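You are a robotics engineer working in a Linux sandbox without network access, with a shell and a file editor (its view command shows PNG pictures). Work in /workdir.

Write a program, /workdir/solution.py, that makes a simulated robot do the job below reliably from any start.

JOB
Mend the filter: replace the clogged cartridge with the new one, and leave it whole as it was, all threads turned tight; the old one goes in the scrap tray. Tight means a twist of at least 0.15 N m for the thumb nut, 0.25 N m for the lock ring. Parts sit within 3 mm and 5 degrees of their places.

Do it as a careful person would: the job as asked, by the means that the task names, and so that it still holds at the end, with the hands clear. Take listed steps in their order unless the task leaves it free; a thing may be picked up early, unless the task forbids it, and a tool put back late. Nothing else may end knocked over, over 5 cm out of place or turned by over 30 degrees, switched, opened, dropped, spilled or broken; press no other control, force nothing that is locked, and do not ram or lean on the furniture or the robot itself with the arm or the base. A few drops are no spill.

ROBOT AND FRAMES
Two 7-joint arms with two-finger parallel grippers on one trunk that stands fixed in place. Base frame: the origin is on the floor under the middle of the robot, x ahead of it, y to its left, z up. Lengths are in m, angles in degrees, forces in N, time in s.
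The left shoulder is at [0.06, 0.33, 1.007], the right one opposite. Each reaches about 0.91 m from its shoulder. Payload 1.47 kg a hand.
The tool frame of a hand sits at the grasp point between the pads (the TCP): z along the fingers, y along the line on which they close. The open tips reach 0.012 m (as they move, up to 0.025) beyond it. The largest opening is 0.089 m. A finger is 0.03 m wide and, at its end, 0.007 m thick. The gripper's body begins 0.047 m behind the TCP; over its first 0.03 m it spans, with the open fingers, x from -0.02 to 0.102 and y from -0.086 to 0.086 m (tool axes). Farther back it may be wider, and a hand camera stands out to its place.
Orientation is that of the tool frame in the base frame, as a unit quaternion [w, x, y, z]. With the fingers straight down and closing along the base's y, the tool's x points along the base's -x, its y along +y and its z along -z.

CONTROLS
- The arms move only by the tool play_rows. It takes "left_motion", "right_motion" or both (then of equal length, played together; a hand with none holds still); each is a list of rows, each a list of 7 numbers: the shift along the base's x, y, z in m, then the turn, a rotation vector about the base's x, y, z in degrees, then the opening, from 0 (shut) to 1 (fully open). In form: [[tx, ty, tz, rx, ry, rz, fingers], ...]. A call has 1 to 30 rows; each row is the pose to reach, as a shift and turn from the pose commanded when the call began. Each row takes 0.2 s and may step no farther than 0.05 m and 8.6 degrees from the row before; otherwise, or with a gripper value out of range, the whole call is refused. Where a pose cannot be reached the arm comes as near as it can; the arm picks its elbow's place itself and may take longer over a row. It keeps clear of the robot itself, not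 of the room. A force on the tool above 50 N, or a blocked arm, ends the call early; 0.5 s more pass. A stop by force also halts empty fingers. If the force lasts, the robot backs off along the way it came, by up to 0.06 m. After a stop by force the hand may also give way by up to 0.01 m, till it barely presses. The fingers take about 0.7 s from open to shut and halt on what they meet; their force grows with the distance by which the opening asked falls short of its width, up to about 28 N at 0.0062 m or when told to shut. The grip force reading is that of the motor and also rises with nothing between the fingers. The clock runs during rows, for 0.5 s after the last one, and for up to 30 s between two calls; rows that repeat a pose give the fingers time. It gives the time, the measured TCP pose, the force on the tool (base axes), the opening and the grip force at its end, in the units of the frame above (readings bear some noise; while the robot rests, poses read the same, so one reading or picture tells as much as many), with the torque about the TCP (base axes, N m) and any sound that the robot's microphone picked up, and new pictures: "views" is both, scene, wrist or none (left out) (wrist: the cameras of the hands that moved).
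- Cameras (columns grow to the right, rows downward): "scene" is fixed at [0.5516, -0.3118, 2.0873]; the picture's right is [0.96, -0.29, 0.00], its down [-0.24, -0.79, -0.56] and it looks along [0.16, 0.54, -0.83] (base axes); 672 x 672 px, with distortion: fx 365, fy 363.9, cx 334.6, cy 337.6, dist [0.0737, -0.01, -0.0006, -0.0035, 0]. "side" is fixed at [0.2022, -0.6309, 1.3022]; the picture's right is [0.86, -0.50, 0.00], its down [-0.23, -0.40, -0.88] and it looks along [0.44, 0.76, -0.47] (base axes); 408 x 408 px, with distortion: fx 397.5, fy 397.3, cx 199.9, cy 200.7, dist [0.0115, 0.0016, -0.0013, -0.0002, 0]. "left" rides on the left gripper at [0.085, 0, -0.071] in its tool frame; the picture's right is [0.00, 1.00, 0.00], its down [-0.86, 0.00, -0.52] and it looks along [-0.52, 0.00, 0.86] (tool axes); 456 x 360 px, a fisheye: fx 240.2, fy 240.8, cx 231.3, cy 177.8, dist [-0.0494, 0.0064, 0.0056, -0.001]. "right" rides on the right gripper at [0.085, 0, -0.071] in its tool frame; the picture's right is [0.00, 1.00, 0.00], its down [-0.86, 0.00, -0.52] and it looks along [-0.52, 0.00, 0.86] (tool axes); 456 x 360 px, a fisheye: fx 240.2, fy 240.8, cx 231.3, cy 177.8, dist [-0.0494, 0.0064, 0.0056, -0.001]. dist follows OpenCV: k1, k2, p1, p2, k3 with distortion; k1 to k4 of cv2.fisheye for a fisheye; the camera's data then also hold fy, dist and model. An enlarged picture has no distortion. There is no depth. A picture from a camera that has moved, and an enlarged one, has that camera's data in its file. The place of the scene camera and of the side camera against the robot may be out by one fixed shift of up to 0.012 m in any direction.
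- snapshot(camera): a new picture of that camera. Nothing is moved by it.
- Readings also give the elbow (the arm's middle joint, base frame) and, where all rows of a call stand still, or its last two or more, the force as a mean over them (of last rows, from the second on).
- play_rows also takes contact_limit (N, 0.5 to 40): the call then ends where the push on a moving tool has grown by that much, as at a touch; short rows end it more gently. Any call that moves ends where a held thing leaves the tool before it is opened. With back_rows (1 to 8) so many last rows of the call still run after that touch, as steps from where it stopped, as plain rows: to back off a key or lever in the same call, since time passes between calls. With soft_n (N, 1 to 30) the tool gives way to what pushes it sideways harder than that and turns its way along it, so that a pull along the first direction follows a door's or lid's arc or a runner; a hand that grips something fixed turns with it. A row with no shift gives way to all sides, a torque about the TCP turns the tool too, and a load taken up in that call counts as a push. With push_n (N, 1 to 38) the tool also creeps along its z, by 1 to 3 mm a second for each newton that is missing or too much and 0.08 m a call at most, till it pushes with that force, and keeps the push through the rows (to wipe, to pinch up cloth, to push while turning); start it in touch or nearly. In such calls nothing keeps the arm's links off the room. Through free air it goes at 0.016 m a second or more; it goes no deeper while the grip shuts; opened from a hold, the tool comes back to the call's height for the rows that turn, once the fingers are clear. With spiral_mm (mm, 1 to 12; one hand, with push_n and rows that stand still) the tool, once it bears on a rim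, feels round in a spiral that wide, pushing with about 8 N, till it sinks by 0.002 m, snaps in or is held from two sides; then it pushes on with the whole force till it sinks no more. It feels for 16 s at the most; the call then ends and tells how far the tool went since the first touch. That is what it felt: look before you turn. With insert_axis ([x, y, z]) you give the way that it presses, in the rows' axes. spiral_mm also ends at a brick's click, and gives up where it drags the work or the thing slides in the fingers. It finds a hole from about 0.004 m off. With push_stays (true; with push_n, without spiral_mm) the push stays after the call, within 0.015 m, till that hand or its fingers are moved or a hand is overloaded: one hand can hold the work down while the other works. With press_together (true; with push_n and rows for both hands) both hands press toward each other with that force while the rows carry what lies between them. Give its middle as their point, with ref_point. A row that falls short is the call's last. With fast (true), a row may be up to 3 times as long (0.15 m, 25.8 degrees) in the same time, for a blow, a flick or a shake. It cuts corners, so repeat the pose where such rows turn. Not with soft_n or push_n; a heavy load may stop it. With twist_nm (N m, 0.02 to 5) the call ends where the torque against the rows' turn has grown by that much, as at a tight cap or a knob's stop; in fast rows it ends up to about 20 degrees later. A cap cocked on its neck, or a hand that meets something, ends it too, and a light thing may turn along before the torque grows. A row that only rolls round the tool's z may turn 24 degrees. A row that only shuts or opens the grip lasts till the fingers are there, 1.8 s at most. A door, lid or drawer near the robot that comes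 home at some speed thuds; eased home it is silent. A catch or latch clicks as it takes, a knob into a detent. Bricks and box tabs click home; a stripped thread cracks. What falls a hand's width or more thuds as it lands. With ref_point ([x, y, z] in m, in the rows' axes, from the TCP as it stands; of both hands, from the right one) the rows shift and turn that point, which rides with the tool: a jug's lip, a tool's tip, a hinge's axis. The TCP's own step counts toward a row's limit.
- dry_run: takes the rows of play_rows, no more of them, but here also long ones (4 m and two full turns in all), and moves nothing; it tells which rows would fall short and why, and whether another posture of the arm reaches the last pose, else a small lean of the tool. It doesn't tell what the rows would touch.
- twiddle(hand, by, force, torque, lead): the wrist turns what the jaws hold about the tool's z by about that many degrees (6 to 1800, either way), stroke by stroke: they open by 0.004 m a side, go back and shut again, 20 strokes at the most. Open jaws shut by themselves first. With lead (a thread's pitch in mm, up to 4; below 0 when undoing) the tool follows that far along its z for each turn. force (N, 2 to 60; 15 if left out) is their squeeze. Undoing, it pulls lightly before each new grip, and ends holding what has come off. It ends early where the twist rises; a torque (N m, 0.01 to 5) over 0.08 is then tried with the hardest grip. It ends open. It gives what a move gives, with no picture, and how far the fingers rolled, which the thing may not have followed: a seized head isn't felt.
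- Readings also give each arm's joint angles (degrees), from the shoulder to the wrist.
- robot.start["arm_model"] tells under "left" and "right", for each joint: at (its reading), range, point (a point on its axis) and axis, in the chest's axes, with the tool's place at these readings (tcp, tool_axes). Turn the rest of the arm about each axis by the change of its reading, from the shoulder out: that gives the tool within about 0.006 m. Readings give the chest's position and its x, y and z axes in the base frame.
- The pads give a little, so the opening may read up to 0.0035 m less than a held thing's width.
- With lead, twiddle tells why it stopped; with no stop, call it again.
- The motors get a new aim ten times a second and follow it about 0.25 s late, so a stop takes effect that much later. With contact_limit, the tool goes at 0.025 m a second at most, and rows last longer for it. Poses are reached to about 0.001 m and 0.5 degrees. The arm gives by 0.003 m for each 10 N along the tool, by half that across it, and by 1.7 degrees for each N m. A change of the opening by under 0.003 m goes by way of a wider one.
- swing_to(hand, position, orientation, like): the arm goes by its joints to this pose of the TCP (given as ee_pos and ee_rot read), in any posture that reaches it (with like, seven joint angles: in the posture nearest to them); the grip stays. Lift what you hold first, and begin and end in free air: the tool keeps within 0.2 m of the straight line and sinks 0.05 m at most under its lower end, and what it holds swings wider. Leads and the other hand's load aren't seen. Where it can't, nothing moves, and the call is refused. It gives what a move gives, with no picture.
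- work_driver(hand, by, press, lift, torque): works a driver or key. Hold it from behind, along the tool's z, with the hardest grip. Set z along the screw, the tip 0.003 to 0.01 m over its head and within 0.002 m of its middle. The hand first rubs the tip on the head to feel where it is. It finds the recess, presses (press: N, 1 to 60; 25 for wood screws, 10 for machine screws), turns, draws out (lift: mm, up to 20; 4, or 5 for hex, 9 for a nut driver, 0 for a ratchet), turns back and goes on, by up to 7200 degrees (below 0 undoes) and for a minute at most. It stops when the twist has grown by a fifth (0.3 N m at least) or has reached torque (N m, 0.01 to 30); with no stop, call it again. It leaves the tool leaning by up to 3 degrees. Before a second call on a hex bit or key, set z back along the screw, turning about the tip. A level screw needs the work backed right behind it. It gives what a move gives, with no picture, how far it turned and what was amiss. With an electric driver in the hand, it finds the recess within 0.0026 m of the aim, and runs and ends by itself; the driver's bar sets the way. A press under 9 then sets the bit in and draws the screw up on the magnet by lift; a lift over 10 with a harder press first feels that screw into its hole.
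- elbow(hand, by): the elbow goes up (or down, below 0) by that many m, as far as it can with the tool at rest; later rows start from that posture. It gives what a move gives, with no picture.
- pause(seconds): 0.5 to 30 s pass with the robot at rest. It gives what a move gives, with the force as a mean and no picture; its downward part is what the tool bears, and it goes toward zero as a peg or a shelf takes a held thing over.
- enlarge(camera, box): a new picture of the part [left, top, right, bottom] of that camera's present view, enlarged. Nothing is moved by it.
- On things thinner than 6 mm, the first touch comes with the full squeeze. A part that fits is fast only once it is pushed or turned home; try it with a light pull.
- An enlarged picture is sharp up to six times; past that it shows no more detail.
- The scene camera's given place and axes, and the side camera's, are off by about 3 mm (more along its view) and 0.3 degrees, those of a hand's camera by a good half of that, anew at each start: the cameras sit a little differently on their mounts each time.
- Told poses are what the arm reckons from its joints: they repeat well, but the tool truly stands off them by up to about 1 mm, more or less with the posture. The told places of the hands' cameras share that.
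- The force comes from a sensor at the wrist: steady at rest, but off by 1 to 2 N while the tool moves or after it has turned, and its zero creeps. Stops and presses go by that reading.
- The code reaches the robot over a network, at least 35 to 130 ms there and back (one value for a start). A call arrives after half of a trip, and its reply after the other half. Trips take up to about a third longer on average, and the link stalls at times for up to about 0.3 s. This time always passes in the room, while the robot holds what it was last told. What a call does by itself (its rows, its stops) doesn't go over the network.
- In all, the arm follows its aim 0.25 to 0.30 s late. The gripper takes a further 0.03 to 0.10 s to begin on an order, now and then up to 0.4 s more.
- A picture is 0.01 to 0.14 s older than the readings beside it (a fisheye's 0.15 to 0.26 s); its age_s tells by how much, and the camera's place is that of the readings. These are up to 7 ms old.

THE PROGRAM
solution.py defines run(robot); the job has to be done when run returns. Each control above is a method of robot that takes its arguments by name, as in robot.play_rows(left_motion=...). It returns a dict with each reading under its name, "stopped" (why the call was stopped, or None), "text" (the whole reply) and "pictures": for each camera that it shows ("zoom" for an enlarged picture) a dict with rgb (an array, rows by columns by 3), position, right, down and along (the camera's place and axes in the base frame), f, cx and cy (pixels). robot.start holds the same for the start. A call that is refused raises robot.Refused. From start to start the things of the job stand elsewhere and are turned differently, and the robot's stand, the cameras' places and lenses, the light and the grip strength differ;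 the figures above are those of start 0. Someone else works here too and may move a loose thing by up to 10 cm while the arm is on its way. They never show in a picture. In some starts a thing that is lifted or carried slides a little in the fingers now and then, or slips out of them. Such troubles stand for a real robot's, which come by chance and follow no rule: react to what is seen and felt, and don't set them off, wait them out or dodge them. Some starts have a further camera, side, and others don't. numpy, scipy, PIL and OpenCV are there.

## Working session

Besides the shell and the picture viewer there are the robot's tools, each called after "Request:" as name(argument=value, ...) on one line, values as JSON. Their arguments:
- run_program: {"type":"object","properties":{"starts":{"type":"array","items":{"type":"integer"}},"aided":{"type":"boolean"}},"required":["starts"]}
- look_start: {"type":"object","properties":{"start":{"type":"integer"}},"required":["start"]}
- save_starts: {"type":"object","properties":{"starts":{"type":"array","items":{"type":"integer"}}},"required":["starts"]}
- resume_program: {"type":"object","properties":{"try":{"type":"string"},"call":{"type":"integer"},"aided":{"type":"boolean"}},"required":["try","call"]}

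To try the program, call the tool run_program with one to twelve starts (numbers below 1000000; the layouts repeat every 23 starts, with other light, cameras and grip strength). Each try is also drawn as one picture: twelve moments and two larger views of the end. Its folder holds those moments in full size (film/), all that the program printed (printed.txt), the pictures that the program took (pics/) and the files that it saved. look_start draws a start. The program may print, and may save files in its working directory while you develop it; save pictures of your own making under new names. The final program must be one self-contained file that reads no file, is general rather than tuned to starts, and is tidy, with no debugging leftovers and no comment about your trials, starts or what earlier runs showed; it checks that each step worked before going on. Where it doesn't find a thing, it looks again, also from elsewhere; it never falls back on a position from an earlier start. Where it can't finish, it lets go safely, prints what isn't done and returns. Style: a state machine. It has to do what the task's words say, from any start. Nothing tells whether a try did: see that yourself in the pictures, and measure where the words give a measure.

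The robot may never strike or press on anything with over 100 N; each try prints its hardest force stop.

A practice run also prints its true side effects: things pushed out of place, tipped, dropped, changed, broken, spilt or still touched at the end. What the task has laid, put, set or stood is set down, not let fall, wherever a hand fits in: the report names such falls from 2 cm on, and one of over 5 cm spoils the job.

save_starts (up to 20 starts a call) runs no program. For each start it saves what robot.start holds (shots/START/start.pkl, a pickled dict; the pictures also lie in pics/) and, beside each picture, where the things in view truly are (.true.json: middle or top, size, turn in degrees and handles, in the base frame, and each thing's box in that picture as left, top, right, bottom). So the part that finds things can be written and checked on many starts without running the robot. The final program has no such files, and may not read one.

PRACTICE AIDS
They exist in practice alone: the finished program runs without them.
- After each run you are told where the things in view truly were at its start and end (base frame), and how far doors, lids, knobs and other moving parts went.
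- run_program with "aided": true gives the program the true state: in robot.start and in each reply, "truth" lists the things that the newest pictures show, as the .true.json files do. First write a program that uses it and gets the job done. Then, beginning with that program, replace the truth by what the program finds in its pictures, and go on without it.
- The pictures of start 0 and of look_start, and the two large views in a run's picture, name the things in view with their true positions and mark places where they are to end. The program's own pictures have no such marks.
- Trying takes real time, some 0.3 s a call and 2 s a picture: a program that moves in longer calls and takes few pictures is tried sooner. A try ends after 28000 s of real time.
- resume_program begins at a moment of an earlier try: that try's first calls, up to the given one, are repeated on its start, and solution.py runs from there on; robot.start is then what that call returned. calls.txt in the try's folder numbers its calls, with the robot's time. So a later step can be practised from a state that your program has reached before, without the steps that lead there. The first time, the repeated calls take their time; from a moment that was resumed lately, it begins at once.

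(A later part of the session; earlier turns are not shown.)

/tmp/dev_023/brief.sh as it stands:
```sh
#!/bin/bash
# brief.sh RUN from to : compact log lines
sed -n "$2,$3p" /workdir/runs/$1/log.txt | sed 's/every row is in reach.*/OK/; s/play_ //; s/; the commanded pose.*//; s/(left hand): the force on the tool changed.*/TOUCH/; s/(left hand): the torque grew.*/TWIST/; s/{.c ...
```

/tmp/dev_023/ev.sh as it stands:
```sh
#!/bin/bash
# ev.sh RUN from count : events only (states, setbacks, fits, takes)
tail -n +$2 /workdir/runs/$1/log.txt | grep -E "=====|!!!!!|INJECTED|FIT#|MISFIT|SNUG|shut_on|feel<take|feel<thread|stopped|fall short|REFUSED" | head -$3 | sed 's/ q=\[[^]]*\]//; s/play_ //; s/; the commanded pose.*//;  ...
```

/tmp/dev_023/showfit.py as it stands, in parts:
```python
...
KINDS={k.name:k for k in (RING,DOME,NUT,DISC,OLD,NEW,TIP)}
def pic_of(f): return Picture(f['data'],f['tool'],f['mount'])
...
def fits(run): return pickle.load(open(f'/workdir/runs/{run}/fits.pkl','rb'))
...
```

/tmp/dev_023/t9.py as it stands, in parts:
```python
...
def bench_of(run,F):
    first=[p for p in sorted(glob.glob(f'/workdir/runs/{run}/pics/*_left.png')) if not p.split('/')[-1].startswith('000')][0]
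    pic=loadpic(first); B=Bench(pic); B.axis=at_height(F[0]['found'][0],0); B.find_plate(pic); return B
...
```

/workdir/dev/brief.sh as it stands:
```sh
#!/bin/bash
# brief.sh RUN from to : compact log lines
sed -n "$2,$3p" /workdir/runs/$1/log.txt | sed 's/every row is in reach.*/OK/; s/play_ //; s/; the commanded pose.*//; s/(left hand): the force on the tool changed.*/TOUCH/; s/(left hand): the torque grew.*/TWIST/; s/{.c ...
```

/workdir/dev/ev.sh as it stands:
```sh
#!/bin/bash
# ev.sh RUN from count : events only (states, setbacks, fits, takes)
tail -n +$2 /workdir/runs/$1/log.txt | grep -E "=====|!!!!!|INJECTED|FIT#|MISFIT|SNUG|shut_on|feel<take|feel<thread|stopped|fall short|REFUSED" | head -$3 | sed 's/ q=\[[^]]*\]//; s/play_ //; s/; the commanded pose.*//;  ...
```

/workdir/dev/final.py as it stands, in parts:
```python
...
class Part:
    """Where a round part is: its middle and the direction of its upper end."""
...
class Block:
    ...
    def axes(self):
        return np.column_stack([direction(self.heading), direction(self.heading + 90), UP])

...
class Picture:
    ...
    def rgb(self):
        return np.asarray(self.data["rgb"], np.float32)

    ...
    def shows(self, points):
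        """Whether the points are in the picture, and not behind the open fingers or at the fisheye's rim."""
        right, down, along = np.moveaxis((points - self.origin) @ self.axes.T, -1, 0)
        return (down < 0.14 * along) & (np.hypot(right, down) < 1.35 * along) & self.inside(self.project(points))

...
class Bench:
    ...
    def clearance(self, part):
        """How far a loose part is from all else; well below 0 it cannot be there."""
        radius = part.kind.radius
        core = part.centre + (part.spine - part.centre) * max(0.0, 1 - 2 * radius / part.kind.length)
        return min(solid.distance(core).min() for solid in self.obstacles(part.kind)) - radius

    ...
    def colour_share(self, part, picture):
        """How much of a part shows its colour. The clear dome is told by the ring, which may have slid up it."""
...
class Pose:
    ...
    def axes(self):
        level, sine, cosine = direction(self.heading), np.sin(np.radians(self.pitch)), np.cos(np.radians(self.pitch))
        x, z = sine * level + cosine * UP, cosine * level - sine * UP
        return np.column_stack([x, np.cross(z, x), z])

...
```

Request:
run_program(starts=[84,85,86,87,88,89,90,91], aided=true)

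```text
start 84: the program ran to its end; ended at 962 s after 396 calls; force stops 0; side effects: none; picture: runs/024_start84/film.png
truly, at the start (base frame, m): filter head middle [0.713, 0.19, 0.829], turned -99.0 degrees; new cartridge middle [0.693, 0.346, 0.785], turned 20.0 degrees; end disc middle [0.713, 0.19, 0.893], turned -99.0 degrees; filter dome middle [0.713, 0.19, 0.866], turned -99.0 degrees; thumb nut middle [0.713, 0.19, 0.904], turned -99.0 degrees; lock ring middle [0.713, 0.19, 0.81], turned -99.0 degrees; clogged cartridge middle [0.713, 0.19, 0.852], turned -99.0 degrees; filter scrap top [0.769, -0.046, 0.753], turned -89.0 degrees
truly, at the end (base frame, m): filter head middle [0.714, 0.189, 0.829], turned -98.0 degrees; new cartridge middle [0.693, 0.345, 0.785], turned 20.0 degrees; end disc middle [0.714, 0.189, 0.893], turned -98.0 degrees; filter dome middle [0.74, 0.459, 0.804], turned -75.0 degrees; thumb nut middle [0.82, 0.4, 0.761], turned -25.0 degrees; lock ring middle [0.74, 0.46, 0.758], turned -2.0 degrees; clogged cartridge middle [0.714, 0.189, 0.852], turned -98.0 degrees; filter scrap top [0.769, -0.046, 0.753], turned -89.0 degrees; filter board middle [0.767, 0.194, 0.744], turned -89.0 degrees
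injected park_nut
PARK_NUT: the thumb nut slipped out
Gave up at PARK_NUT. Not done: putting the clogged cartridge in the scrap tray; fitting the new cartridge; putting the end disc back; tightening the thumb nut; putting the dome back; tightening the lock ring
visits {'PARK_NUT': 16} real 1855

start 85: the program ran to its end; ended at 778 s after 470 calls; force stops 0; side effects: none; picture: runs/024_start85/film.png
truly, at the start (base frame, m): filter head middle [0.645, 0.366, 0.829], turned -65.0 degrees; new cartridge middle [0.746, 0.223, 0.785], turned 6.0 degrees; end disc middle [0.645, 0.366, 0.893], turned -65.0 degrees; filter dome middle [0.645, 0.366, 0.866], turned -65.0 degrees; thumb nut middle [0.645, 0.366, 0.904], turned -65.0 degrees; lock ring middle [0.645, 0.366, 0.81], turned -65.0 degrees; clogged cartridge middle [0.645, 0.366, 0.852], turned -65.0 degrees; filter scrap top [0.681, 0.004, 0.753], turned -89.0 degrees; scrap tray middle [0.681, 0.004, 0.764], turned -89.0 degrees
truly, at the end (base frame, m): filter head middle [0.646, 0.365, 0.829], turned -65.0 degrees; new cartridge middle [0.746, 0.223, 0.785], turned 6.0 degrees; end disc middle [0.646, 0.365, 0.893], turned -65.0 degrees; filter dome middle [0.619, 0.2, 0.804], turned -82.0 degrees; thumb nut middle [0.638, 0.311, 0.767], turned -49.0 degrees; lock ring middle [0.62, 0.201, 0.758], turned 13.0 degrees; clogged cartridge middle [0.646, 0.365, 0.852], turned -65.0 degrees; filter scrap top [0.681, 0.003, 0.753], turned -89.0 degrees; filter board middle [0.676, 0.243, 0.744], turned -89.0 degrees; scrap tray middle [0.681, 0.003, 0.764], turned -89.0 degrees
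UNDO_RING: the lock ring does not turn
injected park_nut
PARK_NUT: the thumb nut slipped out
PARK_NUT: the thumb nut keeps eluding the hand
PARK_NUT: the thumb nut is nowhere to be seen
PARK_NUT: the thumb nut is nowhere to be seen
PARK_NUT: the thumb nut is nowhere to be seen
PARK_NUT: the thumb nut is nowhere to be seen
PARK_NUT: the thumb nut is nowhere to be seen
PARK_NUT: the thumb nut is nowhere to be seen
PARK_NUT: the thumb nut is nowhere to be seen
PARK_NUT: the thumb nut is nowhere to be seen
PARK_NUT: the thumb nut is nowhere to be seen
PARK_NUT: the thumb nut is nowhere to be seen
PARK_NUT: the thumb nut is nowhere to be seen
PARK_NUT: the thumb nut is nowhere to be seen
PARK_NUT: the thumb nut is nowhere to be seen
PARK_NUT: the thumb nut is nowhere to be seen
Gave up at PARK_NUT. Not done: putting the clogged cartridge in the scrap tray; fitting the new cartridge; putting the end disc back; tightening the thumb nut; putting the dome back; tightening the lock ring
visits {'UNDO_RING': 2, 'PARK_NUT': 16} real 1518

start 86: the program ran to its end; ended at 1539 s after 1003 calls; force stops 0; side effects: none; picture: runs/024_start86/film.png
truly, at the start (base frame, m): filter head middle [0.68, 0.162, 0.829], turned -54.0 degrees; new cartridge middle [0.772, 0.351, 0.785], turned 3.0 degrees; end disc middle [0.68, 0.162, 0.893], turned -54.0 degrees; filter dome middle [0.68, 0.162, 0.866], turned -54.0 degrees; thumb nut middle [0.68, 0.162, 0.904], turned -54.0 degrees; lock ring middle [0.68, 0.162, 0.81], turned -54.0 degrees; clogged cartridge middle [0.68, 0.162, 0.852], turned -54.0 degrees; filter scrap top [0.681, -0.116, 0.753], turned -92.0 degrees
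truly, at the end (base frame, m): filter head middle [0.681, 0.163, 0.829], turned -54.0 degrees; new cartridge middle [0.773, 0.351, 0.785], turned 3.0 degrees; end disc middle [0.681, 0.21, 0.766], turned -135.0 degrees; filter dome middle [0.66, 0.32, 0.804], turned -39.0 degrees; thumb nut middle [0.621, 0.06, 0.755], turned 69.0 degrees; lock ring middle [0.66, 0.321, 0.758], turned 38.0 degrees; clogged cartridge middle [0.681, 0.163, 0.852], turned -54.0 degrees; filter scrap top [0.682, -0.116, 0.753], turned -92.0 degrees; filter board middle [0.691, 0.124, 0.744], turned -92.0 degrees
injected park_nut
PARK_NUT: the thumb nut slipped out
PARK_NUT: the thumb nut does not come free
UNDO_NUT: the thumb nut does not turn
injected park_disc
PARK_DISC: the end disc slipped out
PARK_DISC: the end disc cannot be reached
PARK_DISC: the end disc cannot be reached
PARK_DISC: the end disc cannot be reached
PARK_DISC: the end disc keeps eluding the hand
PARK_DISC: the end disc is nowhere to be seen
PARK_DISC: the end disc is nowhere to be seen
PARK_DISC: the end disc is nowhere to be seen
PARK_DISC: the end disc is nowhere to be seen
PARK_DISC: the end disc is nowhere to be seen
PARK_DISC: the end disc is nowhere to be seen
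PARK_DISC: the end disc is nowhere to be seen
PARK_DISC: the end disc is nowhere to be seen
PARK_DISC: the end disc is nowhere to be seen
PARK_DISC: the end disc is nowhere to be seen
PARK_DISC: the end disc is nowhere to be seen
Gave up at PARK_DISC. Not done: putting the clogged cartridge in the scrap tray; fitting the new cartridge; putting the end disc back; tightening the thumb nut; putting the dome back; tightening the lock ring
visits {'UNDO_NUT': 3, 'PARK_NUT': 3, 'PARK_DISC': 16} real 3004

start 87: the program ran to its end; ended at 1700 s after 1053 calls; force stops 0; side effects: none; picture: runs/024_start87/film.png
truly, at the start (base frame, m): filter head middle [0.704, 0.107, 0.829], turned -112.0 degrees; new cartridge middle [0.821, 0.248, 0.785], turned -165.0 degrees; end disc middle [0.704, 0.107, 0.893], turned -112.0 degrees; filter dome middle [0.704, 0.107, 0.866], turned -112.0 degrees; thumb nut middle [0.704, 0.107, 0.904], turned -112.0 degrees; lock ring middle [0.704, 0.107, 0.81], turned -112.0 degrees; clogged cartridge middle [0.704, 0.107, 0.852], turned -112.0 degrees; filter scrap top [0.644, -0.2, 0.753], turned -98.0 degrees; scrap tray middle [0.644, -0.2, 0.764], turned -98.0 degrees
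truly, at the end (base frame, m): filter head middle [0.703, 0.107, 0.829], turned -113.0 degrees; new cartridge middle [0.821, 0.248, 0.785], turned -165.0 degrees; end disc middle [0.668, 0.155, 0.766], turned 26.0 degrees; filter dome middle [0.681, 0.26, 0.804], turned -99.0 degrees; thumb nut middle [0.602, -0.001, 0.755], turned -116.0 degrees; lock ring middle [0.68, 0.26, 0.758], turned -5.0 degrees; clogged cartridge middle [0.703, 0.107, 0.852], turned -113.0 degrees; filter scrap top [0.645, -0.2, 0.753], turned -98.0 degrees; filter board middle [0.68, 0.037, 0.744], turned -98.0 degrees
UNDO_RING: the lock ring does not turn
injected park_nut
PARK_NUT: the thumb nut slipped out
PARK_NUT: the thumb nut does not come free
UNDO_NUT: the thumb nut does not turn
injected park_disc
PARK_DISC: the end disc slipped out
PARK_DISC: the end disc cannot be reached
PARK_DISC: the end disc keeps eluding the hand
PARK_DISC: the end disc cannot be reached
PARK_DISC: the fingers missed the end disc
PARK_DISC: the end disc is nowhere to be seen
PARK_DISC: the end disc is nowhere to be seen
PARK_DISC: the end disc is nowhere to be seen
PARK_DISC: the end disc is nowhere to be seen
PARK_DISC: the end disc is nowhere to be seen
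PARK_DISC: the end disc is nowhere to be seen
PARK_DISC: the end disc is nowhere to be seen
PARK_DISC: the end disc is nowhere to be seen
PARK_DISC: the end disc is nowhere to be seen
PARK_DISC: the end disc is nowhere to be seen
PARK_DISC: the end disc is nowhere to be seen
Gave up at PARK_DISC. Not done: putting the clogged cartridge in the scrap tray; fitting the new cartridge; putting the end disc back; tightening the thumb nut; putting the dome back; tightening the lock ring
visits {'UNDO_RING': 2, 'UNDO_NUT': 3, 'PARK_NUT': 3, 'PARK_DISC': 16} real 3192

start 88: the program ran to its end; ended at 2572 s after 1512 calls; force stops 0; side effects: none; picture: runs/024_start88/film.png
truly, at the start (base frame, m): filter head middle [0.62, 0.157, 0.829], turned -104.0 degrees; new cartridge middle [0.747, 0.458, 0.785], turned -51.0 degrees; end disc middle [0.62, 0.157, 0.893], turned -104.0 degrees; filter dome middle [0.62, 0.157, 0.866], turned -104.0 degrees; thumb nut middle [0.62, 0.157, 0.904], turned -104.0 degrees; lock ring middle [0.62, 0.157, 0.81], turned -104.0 degrees; clogged cartridge middle [0.62, 0.157, 0.852], turned -104.0 degrees; filter scrap top [0.677, -0.075, 0.753], turned -87.0 degrees
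truly, at the end (base frame, m): filter head middle [0.621, 0.157, 0.829], turned -104.0 degrees; new cartridge middle [0.622, 0.156, 0.852], turned -80.0 degrees; end disc middle [0.582, 0.18, 0.766], turned 23.0 degrees; filter dome middle [0.64, 0.32, 0.804], turned -88.0 degrees; thumb nut middle [0.58, 0.42, 0.755], turned -114.0 degrees; lock ring middle [0.64, 0.32, 0.758], turned -11.0 degrees; clogged cartridge middle [0.679, -0.076, 0.789], turned -90.0 degrees; filter scrap top [0.677, -0.075, 0.753], turned -87.0 degrees; filter board middle [0.666, 0.165, 0.744], turned -87.0 degrees
injected park_nut
PARK_NUT: the thumb nut slipped out
injected park_disc
PARK_DISC: the end disc slipped out
PARK_DISC: the end disc slipped out
SCRAP_OLD: the clogged cartridge keeps eluding the hand
SCRAP_OLD: the clogged cartridge is nowhere to be seen
injected fit_disc
FIT_DISC: the end disc slipped out
FIT_DISC: it found no way there; nothing moved
FIT_DISC: the end disc cannot be reached
FIT_DISC: the end disc keeps eluding the hand
FIT_DISC: the end disc is nowhere to be seen
FIT_DISC: the end disc is nowhere to be seen
FIT_DISC: the end disc is nowhere to be seen
FIT_DISC: the end disc is nowhere to be seen
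FIT_DISC: the end disc is nowhere to be seen
FIT_DISC: the end disc is nowhere to be seen
FIT_DISC: the end disc is nowhere to be seen
FIT_DISC: the fingers missed the end disc
FIT_DISC: the end disc is nowhere to be seen
FIT_DISC: the end disc is nowhere to be seen
FIT_DISC: the end disc is nowhere to be seen
FIT_DISC: the end disc is nowhere to be seen
Gave up at FIT_DISC. Not done: putting the end disc back; tightening the thumb nut; putting the dome back; tightening the lock ring
visits {'PARK_NUT': 2, 'PARK_DISC': 3, 'SCRAP_OLD': 4, 'FIT_DISC': 16} real 4819

start 89: the program ran to its end; ended at 769 s after 478 calls; force stops 0; side effects: none; picture: runs/024_start89/film.png
truly, at the start (base frame, m): filter head middle [0.701, 0.183, 0.829], turned -109.0 degrees; new cartridge middle [0.775, 0.369, 0.785], turned -8.0 degrees; end disc middle [0.701, 0.183, 0.893], turned -109.0 degrees; filter dome middle [0.701, 0.183, 0.866], turned -109.0 degrees; thumb nut middle [0.701, 0.183, 0.904], turned -109.0 degrees; lock ring middle [0.701, 0.183, 0.81], turned -109.0 degrees; clogged cartridge middle [0.701, 0.183, 0.852], turned -109.0 degrees; filter scrap top [0.715, -0.17, 0.753], turned -91.0 degrees
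truly, at the end (base frame, m): filter head middle [0.702, 0.183, 0.829], turned -109.0 degrees; new cartridge middle [0.776, 0.369, 0.785], turned -8.0 degrees; end disc middle [0.703, 0.183, 0.893], turned -109.0 degrees; filter dome middle [0.68, 0.022, 0.804], turned -122.0 degrees; thumb nut middle [0.622, 0.214, 0.755], turned 138.0 degrees; lock ring middle [0.681, 0.021, 0.758], turned -28.0 degrees; clogged cartridge middle [0.703, 0.183, 0.852], turned -109.0 degrees; filter scrap top [0.715, -0.17, 0.753], turned -91.0 degrees; filter board middle [0.721, 0.07, 0.744], turned -91.0 degrees
UNDO_RING: the lock ring does not turn
injected park_nut
PARK_NUT: the thumb nut slipped out
PARK_NUT: the thumb nut keeps eluding the hand
PARK_NUT: the thumb nut is nowhere to be seen
PARK_NUT: the thumb nut is nowhere to be seen
PARK_NUT: the thumb nut is nowhere to be seen
PARK_NUT: the thumb nut is nowhere to be seen
PARK_NUT: the thumb nut is nowhere to be seen
PARK_NUT: the thumb nut is nowhere to be seen
PARK_NUT: the thumb nut is nowhere to be seen
PARK_NUT: the thumb nut is nowhere to be seen
PARK_NUT: the thumb nut is nowhere to be seen
PARK_NUT: the thumb nut is nowhere to be seen
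PARK_NUT: the thumb nut is nowhere to be seen
PARK_NUT: the thumb nut is nowhere to be seen
PARK_NUT: the thumb nut is nowhere to be seen
PARK_NUT: the thumb nut is nowhere to be seen
Gave up at PARK_NUT. Not done: putting the clogged cartridge in the scrap tray; fitting the new cartridge; putting the end disc back; tightening the thumb nut; putting the dome back; tightening the lock ring
visits {'UNDO_RING': 2, 'PARK_NUT': 16} real 1513

start 90: the program ran to its end; ended at 1540 s after 997 calls; force stops 0; side effects: none; picture: runs/024_start90/film.png
truly, at the start (base frame, m): filter head middle [0.719, 0.28, 0.829], turned -130.0 degrees; new cartridge middle [0.824, 0.408, 0.785], turned -100.0 degrees; end disc middle [0.719, 0.28, 0.893], turned -130.0 degrees; filter dome middle [0.719, 0.28, 0.866], turned -130.0 degrees; thumb nut middle [0.719, 0.28, 0.904], turned -130.0 degrees; lock ring middle [0.719, 0.28, 0.81], turned -130.0 degrees; clogged cartridge middle [0.719, 0.28, 0.852], turned -130.0 degrees; filter scrap top [0.671, 0.095, 0.753], turned 70.0 degrees; scrap tray middle [0.671, 0.095, 0.764], turned 70.0 degrees
truly, at the end (base frame, m): filter head middle [0.722, 0.284, 0.829], turned -130.0 degrees; new cartridge middle [0.825, 0.408, 0.785], turned -100.0 degrees; end disc middle [0.682, 0.33, 0.763], turned 134.0 degrees; filter dome middle [0.681, 0.42, 0.804], turned -117.0 degrees; thumb nut middle [0.6, -0.04, 0.755], turned -26.0 degrees; lock ring middle [0.68, 0.42, 0.758], turned 38.0 degrees; clogged cartridge middle [0.722, 0.284, 0.852], turned -130.0 degrees; filter scrap top [0.671, 0.095, 0.753], turned 70.0 degrees; scrap tray middle [0.671, 0.095, 0.764], turned 70.0 degrees; filter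 board middle [0.714, 0.168, 0.744], turned -94.0 degrees
UNDO_RING: the lock ring does not turn
injected park_nut
PARK_NUT: the thumb nut slipped out
PARK_NUT: the thumb nut does not come free
UNDO_NUT: the thumb nut does not turn
injected park_disc
PARK_DISC: the end disc slipped out
PARK_DISC: the fingers missed the end disc
PARK_DISC: the end disc cannot be reached
PARK_DISC: the fingers missed the end disc
PARK_DISC: the end disc keeps eluding the hand
PARK_DISC: the end disc is nowhere to be seen
PARK_DISC: the end disc is nowhere to be seen
PARK_DISC: the end disc is nowhere to be seen
PARK_DISC: the end disc is nowhere to be seen
PARK_DISC: the end disc is nowhere to be seen
PARK_DISC: the end disc is nowhere to be seen
PARK_DISC: the end disc is nowhere to be seen
PARK_DISC: the end disc is nowhere to be seen
PARK_DISC: the end disc is nowhere to be seen
PARK_DISC: the end disc is nowhere to be seen
PARK_DISC: the end disc is nowhere to be seen
Gave up at PARK_DISC. Not done: putting the clogged cartridge in the scrap tray; fitting the new cartridge; putting the end disc back; tightening the thumb nut; putting the dome back; tightening the lock ring
visits {'UNDO_RING': 2, 'UNDO_NUT': 3, 'PARK_NUT': 3, 'PARK_DISC': 16} real 2875

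start 91: the program ran to its end; ended at 755 s after 446 calls; force stops 0; side effects: none; picture: runs/024_start91/film.png
truly, at the start (base frame, m): filter head middle [0.629, 0.237, 0.829], turned -68.0 degrees; new cartridge middle [0.666, 0.435, 0.785], turned -76.0 degrees; end disc middle [0.629, 0.237, 0.893], turned -68.0 degrees; filter dome middle [0.629, 0.237, 0.866], turned -68.0 degrees; thumb nut middle [0.629, 0.237, 0.904], turned -68.0 degrees; lock ring middle [0.629, 0.237, 0.81], turned -68.0 degrees; clogged cartridge middle [0.629, 0.237, 0.852], turned -68.0 degrees; filter scrap top [0.644, -0.106, 0.753], turned -90.0 degrees; scrap tray middle [0.644, -0.106, 0.764], turned -90.0 degrees
truly, at the end (base frame, m): filter head middle [0.629, 0.237, 0.829], turned -68.0 degrees; new cartridge middle [0.666, 0.435, 0.785], turned -76.0 degrees; end disc middle [0.629, 0.237, 0.893], turned -68.0 degrees; filter dome middle [0.62, 0.08, 0.804], turned -83.0 degrees; thumb nut middle [0.581, 0.248, 0.767], turned 43.0 degrees; lock ring middle [0.621, 0.08, 0.758], turned 11.0 degrees; clogged cartridge middle [0.629, 0.237, 0.852], turned -68.0 degrees; filter scrap top [0.643, -0.106, 0.753], turned -90.0 degrees; filter board middle [0.645, 0.134, 0.744], turned -90.0 degrees
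UNDO_RING: the lock ring does not turn
injected park_nut
PARK_NUT: the thumb nut slipped out
PARK_NUT: the thumb nut keeps eluding the hand
PARK_NUT: the thumb nut is nowhere to be seen
PARK_NUT: the thumb nut is nowhere to be seen
PARK_NUT: the thumb nut is nowhere to be seen
PARK_NUT: the thumb nut is nowhere to be seen
PARK_NUT: the thumb nut is nowhere to be seen
PARK_NUT: the thumb nut is nowhere to be seen
PARK_NUT: the thumb nut is nowhere to be seen
PARK_NUT: the thumb nut is nowhere to be seen
PARK_NUT: the thumb nut is nowhere to be seen
PARK_NUT: the thumb nut is nowhere to be seen
PARK_NUT: the thumb nut is nowhere to be seen
PARK_NUT: the thumb nut is nowhere to be seen
PARK_NUT: the thumb nut is nowhere to be seen
PARK_NUT: the thumb nut is nowhere to be seen
Gave up at PARK_NUT. Not done: putting the clogged cartridge in the scrap tray; fitting the new cartridge; putting the end disc back; tightening the thumb nut; putting the dome back; tightening the lock ring
visits {'UNDO_RING': 2, 'PARK_NUT': 16} real 1415
```

```bash
cd /workdir; for s in 85 89 91; do n=$(grep -n "INJECTED" runs/024_start$s/log.txt | head -1 | cut -d: -f1); echo "--- $s"; dev/ev.sh 024_start$s $n 12; done; for s in 85 87 89 90 91; do grep -B3 "ring does not turn" runs/024_start$s/log.txt | sed 's/ q=\[[^]]*\]//' | cut -c1-230 | tail -3 | head -2; done
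```

```text
--- 85
INJECTED DROP park_nut [0.6383 0.3102 0.8369]
!!!!! park_nut Setback the thumb nut slipped out
MISFIT thumb nut -9.2
===== park_nut t 327.2 call 163
FIT#16 thumb nut c=[0.6393 0.3084 0.7671] tilt=0 hd=0 score=0.74 true=[0.638,0.311,0.767] tilt 0
FIT#17 thumb nut c=[0.6267 0.3149 0.7734] tilt=91 hd=29 score=0.39 true=[0.638,0.311,0.767] tilt 0
FIT#18 thumb nut c=[0.6395 0.3093 0.7708] tilt=20 hd=-110 score=0.68 true=[0.638,0.311,0.767] tilt 0
FIT#19 thumb nut c=[0.639  0.3099 0.7671] tilt=0 hd=0 score=0.72 true=[0.638,0.311,0.767] tilt 0
FIT#20 thumb nut c=[0.6395 0.3082 0.7671] tilt=0 hd=0 score=0.73 true=[0.638,0.311,0.767] tilt 0
FIT#21 thumb nut c=[0.6282 0.3127 0.7734] tilt=92 hd=33 score=0.46 true=[0.638,0.311,0.767] tilt 0
FIT#22 thumb nut c=[0.6398 0.3093 0.7706] tilt=21 hd=-113 score=0.70 true=[0.638,0.311,0.767] tilt 0
FIT#23 thumb nut c=[0.6391 0.3097 0.7671] tilt=0 hd=0 score=0.70 true=[0.638,0.311,0.767] tilt 0
--- 89
INJECTED DROP park_nut [0.6506 0.2116 0.8239]
!!!!! park_nut Setback the thumb nut slipped out
MISFIT thumb nut -9.8
===== park_nut t 322.7 call 163
FIT#16 thumb nut c=[0.6227 0.213  0.7545] tilt=0 hd=0 score=0.70 true=[0.622,0.214,0.755] tilt 180
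FIT#17 thumb nut c=[0.6403 0.2023 0.7608] tilt=89 hd=165 score=0.33 true=[0.622,0.214,0.755] tilt 180
FIT#18 thumb nut c=[0.6245 0.2134 0.7604] tilt=24 hd=-161 score=0.71 true=[0.622,0.214,0.755] tilt 180
FIT#19 thumb nut c=[0.6227 0.2131 0.7545] tilt=0 hd=0 score=0.82 true=[0.622,0.214,0.755] tilt 180
FIT#20 thumb nut c=[0.6227 0.213  0.7545] tilt=0 hd=0 score=0.69 true=[0.622,0.214,0.755] tilt 180
FIT#21 thumb nut c=[0.6434 0.2006 0.7608] tilt=90 hd=155 score=0.34 true=[0.622,0.214,0.755] tilt 180
FIT#22 thumb nut c=[0.6238 0.2132 0.7601] tilt=19 hd=-161 score=0.72 true=[0.622,0.214,0.755] tilt 180
FIT#23 thumb nut c=[0.6222 0.2122 0.7545] tilt=0 hd=0 score=0.86 true=[0.622,0.214,0.755] tilt 180
--- 91
INJECTED DROP park_nut [0.5751 0.2465 0.8239]
!!!!! park_nut Setback the thumb nut slipped out
MISFIT thumb nut -9.2
===== park_nut t 329.1 call 163
FIT#16 thumb nut c=[0.5796 0.2474 0.7671] tilt=0 hd=0 score=0.72 true=[0.581,0.248,0.767] tilt 0
FIT#17 thumb nut c=[0.5772 0.2306 0.7734] tilt=91 hd=26 score=0.43 true=[0.581,0.248,0.767] tilt 0
FIT#18 thumb nut c=[0.5792 0.2488 0.7726] tilt=22 hd=-80 score=0.68 true=[0.581,0.248,0.767] tilt 0
FIT#19 thumb nut c=[0.5816 0.2479 0.7551] tilt=0 hd=0 score=0.51 true=[0.581,0.248,0.767] tilt 0
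FIT#20 thumb nut c=[0.5804 0.2477 0.7671] tilt=0 hd=0 score=0.80 true=[0.581,0.248,0.767] tilt 0
FIT#21 thumb nut c=[0.5793 0.2473 0.7671] tilt=0 hd=0 score=0.73 true=[0.581,0.248,0.767] tilt 0
FIT#22 thumb nut c=[0.577  0.2307 0.7735] tilt=90 hd=25 score=0.43 true=[0.581,0.248,0.767] tilt 0
FIT#23 thumb nut c=[0.5782 0.248  0.7724] tilt=18 hd=-56 score=0.71 true=[0.581,0.248,0.767] tilt 0
 71 play_ move<applied<__exit__<undo_ring t=140.9 p=[0.5489, 0.323, 1.0199] h=23.5 a=10.0 F=[-0.5, 0.1, 0.3] Tz=-0.03 w=0.0763
 72 swing swing<applied<__exit__<undo_ring t=144.7 p=[0.5862, 0.3653, 1.0298] h=3.2 a=69.8 F=[-0.4, 0.0, -0.4] Tz=0.02 w=0.0763
 71 play_ move<applied<__exit__<undo_ring t=142.0 p=[0.5988, 0.1059, 1.0201] h=1.1 a=10.0 F=[0.1, 0.6, 0.0] Tz=-0.08 w=0.0759
 72 swing swing<applied<__exit__<undo_ring t=146.1 p=[0.6436, 0.1065, 1.0291] h=-19.3 a=70.0 F=[-0.5, -0.4, 0.8] Tz=0.02 w=0.0759
 71 play_ move<applied<__exit__<undo_ring t=140.1 p=[0.5966, 0.1698, 1.0196] h=7.0 a=10.0 F=[0.2, 0.0, -0.2] Tz=0.0 w=0.0752
 72 swing swing<applied<__exit__<undo_ring t=143.3 p=[0.6421, 0.1819, 1.0303] h=-13.2 a=70.0 F=[0.4, 0.6, 0.3] Tz=-0.03 w=0.0752
 83 play_ move<applied<__exit__<undo_ring t=158.4 p=[0.6135, 0.2713, 1.0202] h=5.8 a=10.1 F=[-0.3, 0.3, 0.4] Tz=-0.03 w=0.0767
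 84 swing swing<applied<__exit__<undo_ring t=161.3 p=[0.6596, 0.2807, 1.0304] h=-4.2 a=70.2 F=[-0.7, -0.2, 0.4] Tz=0.0 w=0.0767
 71 play_ move<applied<__exit__<undo_ring t=149.7 p=[0.5248, 0.2176, 1.0201] h=10.7 a=10.0 F=[0.3, 0.2, -0.1] Tz=-0.01 w=0.0768
 72 swing swing<applied<__exit__<undo_ring t=153.2 p=[0.5687, 0.2369, 1.0298] h=-9.4 a=70.0 F=[0.8, 0.0, 0.1] Tz=0.0 w=0.0768
```

```bash
cd /workdir; W=200 dev/brief.sh 024_start85 70 84; cat > dev/t20.py <<'E'
import sys; sys.path.insert(0,'/workdir/dev')
from t9 import *
for run,i in (('024_start85',19),('024_start89',19),('024_start91',20)):
    F=fits(run); B=bench_of(run,F); f=F[i]; pic=pic_of(f); p=Part(KINDS[f['guesses'][0][0]],*f['found'])
    print(run,pic.shows(p.centre),B.clearance(p),B.colour_share(p,pic),(p.centre-pic.origin)@pic.axes.T, {k:v for k,v in f['data'].items() if k in('cx','cy','f')},pic.rgb.shape, pic.axes@f['tool'])
E
python3 dev/t20.py; grep -E "=====|!!!!" runs/024_start84/log.txt | tail -18 | head -5;  n=$(grep -n "INJECTED" runs/024_start84/log.txt | head -1 | cut -d: -f1); dev/ev.sh 024_start84 $n 40
```

```text
 53 swivel<regrip<undo<undo_ring t=104.1 p=[0.6406,0.3664,0.8216] h=-16.4 a=10.0 F=[-0.5,0.1,-0.1] Tz=0.0 w=0.076
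 54 set_opening<shut_on<regrip<undo t=105.8 p=[0.6404,0.3669,0.8215] h=-16.5 a=9.8 F=[-0.2,0.3,0.0] Tz=-0.03 w=0.0589
 55 swivel<undo<undo_ring t=109.0 p=[0.6435,0.3605,0.8222] h=63.4 a=9.8 F=[-0.3,1.5,0.4] Tz=0.02 w=0.0589
 56 set_opening<release<regrip<undo t=110.0 p=[0.6437,0.3595,0.8222] h=63.4 a=9.8 F=[-0.2,0.2,-0.1] Tz=-0.04 w=0.0769
 57 swivel<regrip<undo<undo_ring t=113.2 p=[0.6404,0.366,0.8228] h=-16.3 a=10.2 F=[-0.1,0.1,-0.2] Tz=-0.02 w=0.0769
 58 set_opening<shut_on<regrip<undo t=114.9 p=[0.6405,0.3666,0.8228] h=-16.3 a=10.2 F=[-0.2,2.8,0.2] Tz=-0.05 w=0.0577
 59 swivel<undo<undo_ring t=118.1 p=[0.6433,0.36,0.8232] h=63.4 a=10.0 F=[-1.5,2.2,-0.1] Tz=0.0 w=0.0577
 60 set_opening<release<regrip<undo t=119.1 p=[0.6435,0.3592,0.8232] h=63.4 a=10.1 F=[-0.3,0.1,0.0] Tz=-0.04 w=0.076
 61 swivel<regrip<undo<undo_ring t=122.3 p=[0.6405,0.3662,0.8233] h=-16.4 a=10.1 F=[-0.2,-0.1,-0.3] Tz=0.02 w=0.076
 62 set_opening<shut_on<regrip<undo t=124.1 p=[0.6405,0.3666,0.8234] h=-16.4 a=10.1 F=[-0.3,2.6,0.2] Tz=-0.02 w=0.0589
 63 swivel<undo<undo_ring t=127.3 p=[0.6434,0.3601,0.8235] h=63.4 a=9.8 F=[0.4,1.9,0.1] Tz=0.02 w=0.0589
 64 move<comes_free<undo<undo_ring t=128.2 p=[0.6434,0.3601,0.8236] h=63.3 a=9.9 F=[-1.1,2.1,-8.4] Tz=0.03 w=0.0589
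 65 move<comes_free<undo<undo_ring t=129.2 p=[0.6434,0.3601,0.8236] h=63.4 a=9.8 F=[-2.1,1.8,0.2] Tz=0.04 w=0.0589
 66 set_opening<release<regrip<undo t=130.2 p=[0.6439,0.359,0.8239] h=63.4 a=9.8 F=[-0.1,0.0,0.1] Tz=0.0 w=0.0769
 67 swivel<regrip<undo<undo_ring t=133.4 p=[0.6411,0.3666,0.8232] h=-16.6 a=10.0 F=[0.2,-0.1,0.1] Tz=0.01 w=0.0769
024_start85 False 0.002161034573153253 1.0 [-0.00211873  0.11420791  0.28133944] {'f': 1458.5, 'cx': 229.8, 'cy': -373.9} (456, 456, 3) [[ 7.79069446e-04  1.00007705e+00  2.32254933e-03]
 [-8.56685943e-01  1.81515377e-03 -5.15896802e-01]
 [-5.15922869e-01 -1.59049703e-03  8.56610141e-01]]
024_start89 False 0.042864678624055116 1.0 [-0.00060448  0.03782297  0.18640835] {'f': 1008.8, 'cx': 233.8, 'cy': 16.6} (456, 456, 3) [[-4.30799930e-03  9.99989755e-01 -3.74813585e-04]
 [-8.56331752e-01 -3.75995992e-03 -5.16509577e-01]
 [-5.16493289e-01 -1.79521396e-03  8.56311427e-01]]
024_start91 False 0.008635645807635211 1.0 [-0.00204697  0.0580639   0.17954299] {'f': 905.8, 'cx': 238.3, 'cy': -99.4} (456, 456, 3) [[ 1.35459914e-03  9.99984637e-01  1.59707968e-03]
 [-8.55281979e-01  1.98643022e-03 -5.18130361e-01]
 [-5.18143181e-01 -7.15874429e-04  8.55298428e-01]]
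===== undo_nut t 177.2 call 88
===== park_nut t 270.7 call 132
!!!!! park_nut Setback the thumb nut slipped out
===== park_nut t 307.2 call 150
===== park_nut t 367.7 call 171
INJECTED DROP park_nut [0.6792 0.1729 0.8569]
!!!!! park_nut Setback the thumb nut slipped out
MISFIT thumb nut -9.0
===== park_nut t 307.2 call 150
FIT#16 thumb nut c=[0.6829 0.1775 0.7669] tilt=0 hd=0 score=0.39 true=[0.678,0.176,0.773] tilt 90
FIT#17 thumb nut c=[0.6783 0.1761 0.7723] tilt=89 hd=15 score=0.84 true=[0.678,0.176,0.773] tilt 90
FIT#18 thumb nut c=[0.6597 0.1639 0.7727] tilt=39 hd=-5 score=0.48 true=[0.678,0.176,0.773] tilt 90
FIT#19 thumb nut c=[0.6788 0.1756 0.773 ] tilt=91 hd=15 score=0.84 true=[0.678,0.176,0.773] tilt 90
160 feel<take p=[0.6653,0.1719,0.7906] h=-164.6 a=110.1 w=0.0397
161 set_opening<shut_on p=[0.6654,0.1718,0.7909] h=-164.6 a=110.1 w=0.0232
164 dry_r reaches<choose<park<take_off left hand would fall short: row 5,6,7,8,9,10,11,12 (row 5: the arm is stretched; short by 0.022 m and 34.0 degr
168 feel<set_down p=[0.8144,0.3877,0.7789] h=-114.8 a=111.4 w=0.0232 stopped in row 10 TOUCH
FIT#20 thumb nut c=[0.8205 0.4004 0.76  ] tilt=91 hd=66 score=0.76 true=[0.82,0.4,0.761] tilt 90
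===== park_nut t 367.7 call 171
FIT#21 thumb nut c=[0.821  0.4001 0.761 ] tilt=90 hd=65 score=0.76 true=[0.82,0.4,0.761] tilt 90
177 feel<take p=[0.8171,0.3926,0.7789] h=-114.7 a=119.8 w=0.0403
178 set_opening<shut_on p=[0.8172,0.3926,0.7791] h=-114.7 a=119.8 w=0.0232
181 dry_r reaches<choose<park<take_off left hand would fall short: row 3,4,5,6,7,8,9,10,11 (row 3: the arm is stretched; short by 0.016 m and 37.0 deg
184 feel<set_down p=[0.8169,0.3924,0.7792] h=-114.6 a=119.6 w=0.0232 stopped in row 11 TOUCH
FIT#22 thumb nut c=[0.8212 0.4    0.761 ] tilt=90 hd=65 score=0.75 true=[0.821,0.4,0.761] tilt 90
===== park_nut t 406.9 call 187
FIT#23 thumb nut c=[0.8209 0.3998 0.7599] tilt=90 hd=65 score=0.76 true=[0.821,0.4,0.761] tilt 90
193 feel<take p=[0.8172,0.3922,0.7793] h=-115.1 a=119.9 w=0.04
194 set_opening<shut_on p=[0.8172,0.3923,0.7793] h=-115.2 a=119.9 w=0.0232
197 dry_r reaches<choose<park<take_off left hand would fall short: row 3,4,5,6,7,8,9,10,11 (row 3: the arm is stretched; short by 0.016 m and 37.0 deg
200 feel<set_down p=[0.8167,0.3927,0.7792] h=-114.6 a=119.9 w=0.0232 stopped in row 11 TOUCH
FIT#24 thumb nut c=[0.8204 0.3993 0.7617] tilt=91 hd=66 score=0.74 true=[0.82,0.4,0.761] tilt 90
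===== park_nut t 449.1 call 203
FIT#25 thumb nut c=[0.8206 0.3997 0.7605] tilt=90 hd=65 score=0.76 true=[0.82,0.4,0.761] tilt 90
209 feel<take p=[0.8173,0.3921,0.7792] h=-114.6 a=119.9 w=0.0397
210 set_opening<shut_on p=[0.8174,0.392,0.7793] h=-114.6 a=120.0 w=0.0232
213 dry_r reaches<choose<park<take_off left hand would fall short: row 3,4,5,6,7,8,9,10,11 (row 3: the arm is stretched; short by 0.016 m and 37.0 deg
216 feel<set_down p=[0.8165,0.3927,0.7795] h=-114.7 a=119.9 w=0.0232 stopped in row 11 TOUCH
FIT#26 thumb nut c=[0.8204 0.4001 0.7608] tilt=90 hd=66 score=0.76 true=[0.82,0.401,0.761] tilt 90
===== park_nut t 490.4 call 219
FIT#27 thumb nut c=[0.8206 0.4003 0.7607] tilt=90 hd=66 score=0.76 true=[0.82,0.401,0.761] tilt 90
225 feel<take p=[0.817,0.3925,0.7793] h=-114.7 a=119.7 w=0.0397
226 set_opening<shut_on p=[0.8169,0.3926,0.7792] h=-114.7 a=119.7 w=0.0232
229 dry_r reaches<choose<park<take_off left hand would fall short: row 3,4,5,6,7,8,9,10,11 (row 3: the arm is stretched; short by 0.016 m and 37.0 deg
232 feel<set_down p=[0.8165,0.3927,0.7792] h=-114.7 a=119.7 w=0.0232 stopped in row 10 TOUCH
```

```bash
cd /workdir; wc -l dev/p*.py; cat dev/build.sh; cat dev/p1_base.py
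```

```text
  186 dev/p1_base.py
  232 dev/p2_vision.py
  197 dev/p3_bench.py
  254 dev/p4_hand.py
  463 dev/p5_work.py
  454 dev/p6_job.py
 1786 total
#!/bin/bash
# build.sh final | dev [extra.py]
cd /workdir/dev
cat p1_base.py p2_vision.py p3_bench.py p4_hand.py p5_work.py p6_job.py > final.py
if [ "$1" = final ]; then cp final.py ../solution.py; else cat final.py harness.py $2 > ../solution.py; fi
python3 -m py_compile ../solution.py && wc -l final.py
"""Replace the cartridge of the washer inlet filter.

The lock ring is undone with a grip from the side; dome and ring, thumb nut and end disc are
parked on the mat; the clogged cartridge goes to the scrap tray; then the filter is built up
again round the new cartridge and both threads are tightened by the wrist's torque reading.
Everything is found with the hand cameras. Lengths are in metres and angles in degrees.
"""
from collections import Counter
from contextlib import contextmanager
from dataclasses import dataclass, replace
from enum import Enum, auto
from functools import cached_property, lru_cache
from heapq import heapify, heappop, heappush
from itertools import groupby, islice, product

import cv2
import numpy as np
from scipy.optimize import least_squares
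from scipy.spatial import cKDTree
from scipy.spatial.transform import Rotation

AHEAD, LEFT, UP = np.eye(3)
MAT_TOP = 0.749
MAT_THICKNESS = 0.009


class Setback(Exception):
    """A step did not work; it is tried again after the hand has been cleared."""


class Stuck(Setback):
    """A part that was to be lifted is still held."""


@dataclass(frozen=True)
class Kind:
    """A round part.

    seat is its middle's height over the mat when it is fitted, and travel how far its thread takes it
    down to there. hold is the grip's height over its middle, and pitch the hand's slope in that grip.
    """
    name: str
    radius: float
    length: float
    bore: float
    colour: str
    seat: float
    hold: float = 0.0
    pitch: float = 90.0
    travel: float = 0.0

    @property
    def flat(self):
        return self.length < self.radius


RING = Kind("lock ring", 0.0290, 0.019, 0.0235, "blue", seat=0.0615, hold=0.0065, pitch=10.0, travel=0.005)
DOME = Kind("dome", 0.0225, 0.111, 0.0, "blue", seat=0.1175, hold=0.0215, pitch=70.0)
NUT = Kind("thumb nut", 0.0122, 0.012, 0.0042, "brass", seat=0.155, hold=0.0045, travel=0.0075)
DISC = Kind("end disc", 0.0168, 0.010, 0.0050, "black", seat=0.144, hold=0.0045)
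OLD = Kind("clogged cartridge", 0.0172, 0.072, 0.0088, "brown", seat=0.103, hold=0.008, pitch=50.0)
NEW = replace(OLD, name="new cartridge", colour="white", pitch=70.0)
TIP = Kind("rod's tip", 0.0029, 0.0, 0.0, "steel", seat=0.161)
COUNTERSINK = 0.0054


def unit(vector):
    return vector / np.linalg.norm(vector)


def direction(heading):
    return np.array([np.cos(np.radians(heading)), np.sin(np.radians(heading)), 0.0])


def heading_of(vector):
    return np.degrees(np.arctan2(vector[1], vector[0]))


def wrap(angle):
    return (angle + 180) % 360 - 180


def at_height(point, z):
    return np.array([point[0], point[1], z])


def gap(a, b):
    """The distance of two points as seen from above."""
    return np.hypot(a[0] - b[0], a[1] - b[1])


def across(axis):
    """Two unit vectors at right angles to the axis and to each other."""
    first = unit(np.cross(axis, AHEAD if abs(axis[2]) > 0.7 else UP))
    return first, np.cross(axis, first)


def signed_distance(excess):
    """The distance from a solid, given by how much a point exceeds each of its half sizes."""
    return np.linalg.norm(np.maximum(excess, 0), axis=-1) + np.minimum(excess.max(axis=-1), 0)


@dataclass
class Part:
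    """Where a round part is: its middle and the direction of its upper end."""
    kind: Kind
    centre: np.ndarray
    axis: np.ndarray
    score: float = 0.0

    @property
    def upright(self):
        return self.axis[2] > 0.7

    @property
    def lying(self):
        return abs(self.axis[2]) <= 0.7

    @property
    def tilted(self):
        """Whether it lies or leans."""
        return abs(self.axis[2]) < 0.97

    @property
    def depth(self):
        """How far it reaches below its middle."""
        return abs(self.axis[2]) * self.kind.length / 2 + np.hypot(*self.axis[:2]) * self.kind.radius

    @property
    def top(self):
        return self.centre[2] + self.depth

    def point(self, along):
        """The point of the axis between the lower (-1) and the upper (+1) end."""
        return self.centre + self.axis * along * self.kind.length / 2

    @property
    def spine(self):
        """Points all along its axis."""
        return self.point(np.linspace(-1, 1, 25)[:, None])

    def flipped(self):
        return replace(self, axis=-self.axis)

    @property
    def ways(self):
        """The part, and the same end for end if its ends are alike."""
        return [self] if self.kind in (NUT, DOME) else [self, self.flipped()]

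    def distance(self, points):
        along = (points - self.centre) @ self.axis
        radial = np.linalg.norm(points - self.centre - along[..., None] * self.axis, axis=-1)
        return signed_distance(np.stack([radial - self.kind.radius, abs(along) - self.kind.length / 2], axis=-1))


def ring_of(dome, hang=0.0):
    """The lock ring round the dome's mouth, or that much below."""
    return Part(RING, dome.point(-1) + (RING.length / 2 - hang) * dome.axis, dome.axis)


@dataclass
class Block:
    """A level box; its first half size runs along the heading."""
    centre: np.ndarray
    half: np.ndarray
    heading: float

    @property
    def axes(self):
        return np.column_stack([direction(self.heading), direction(self.heading + 90), UP])

    @property
    def top(self):
        return self.centre[2] + self.half[2]

    def excess(self, points):
        return abs((points - self.centre) @ self.axes) - self.half

    def distance(self, points):
        return signed_distance(self.excess(points))

    def beside(self, points):
        """The distance as seen from above; below 0 inside."""
        return signed_distance(self.excess(points)[..., :2])
```

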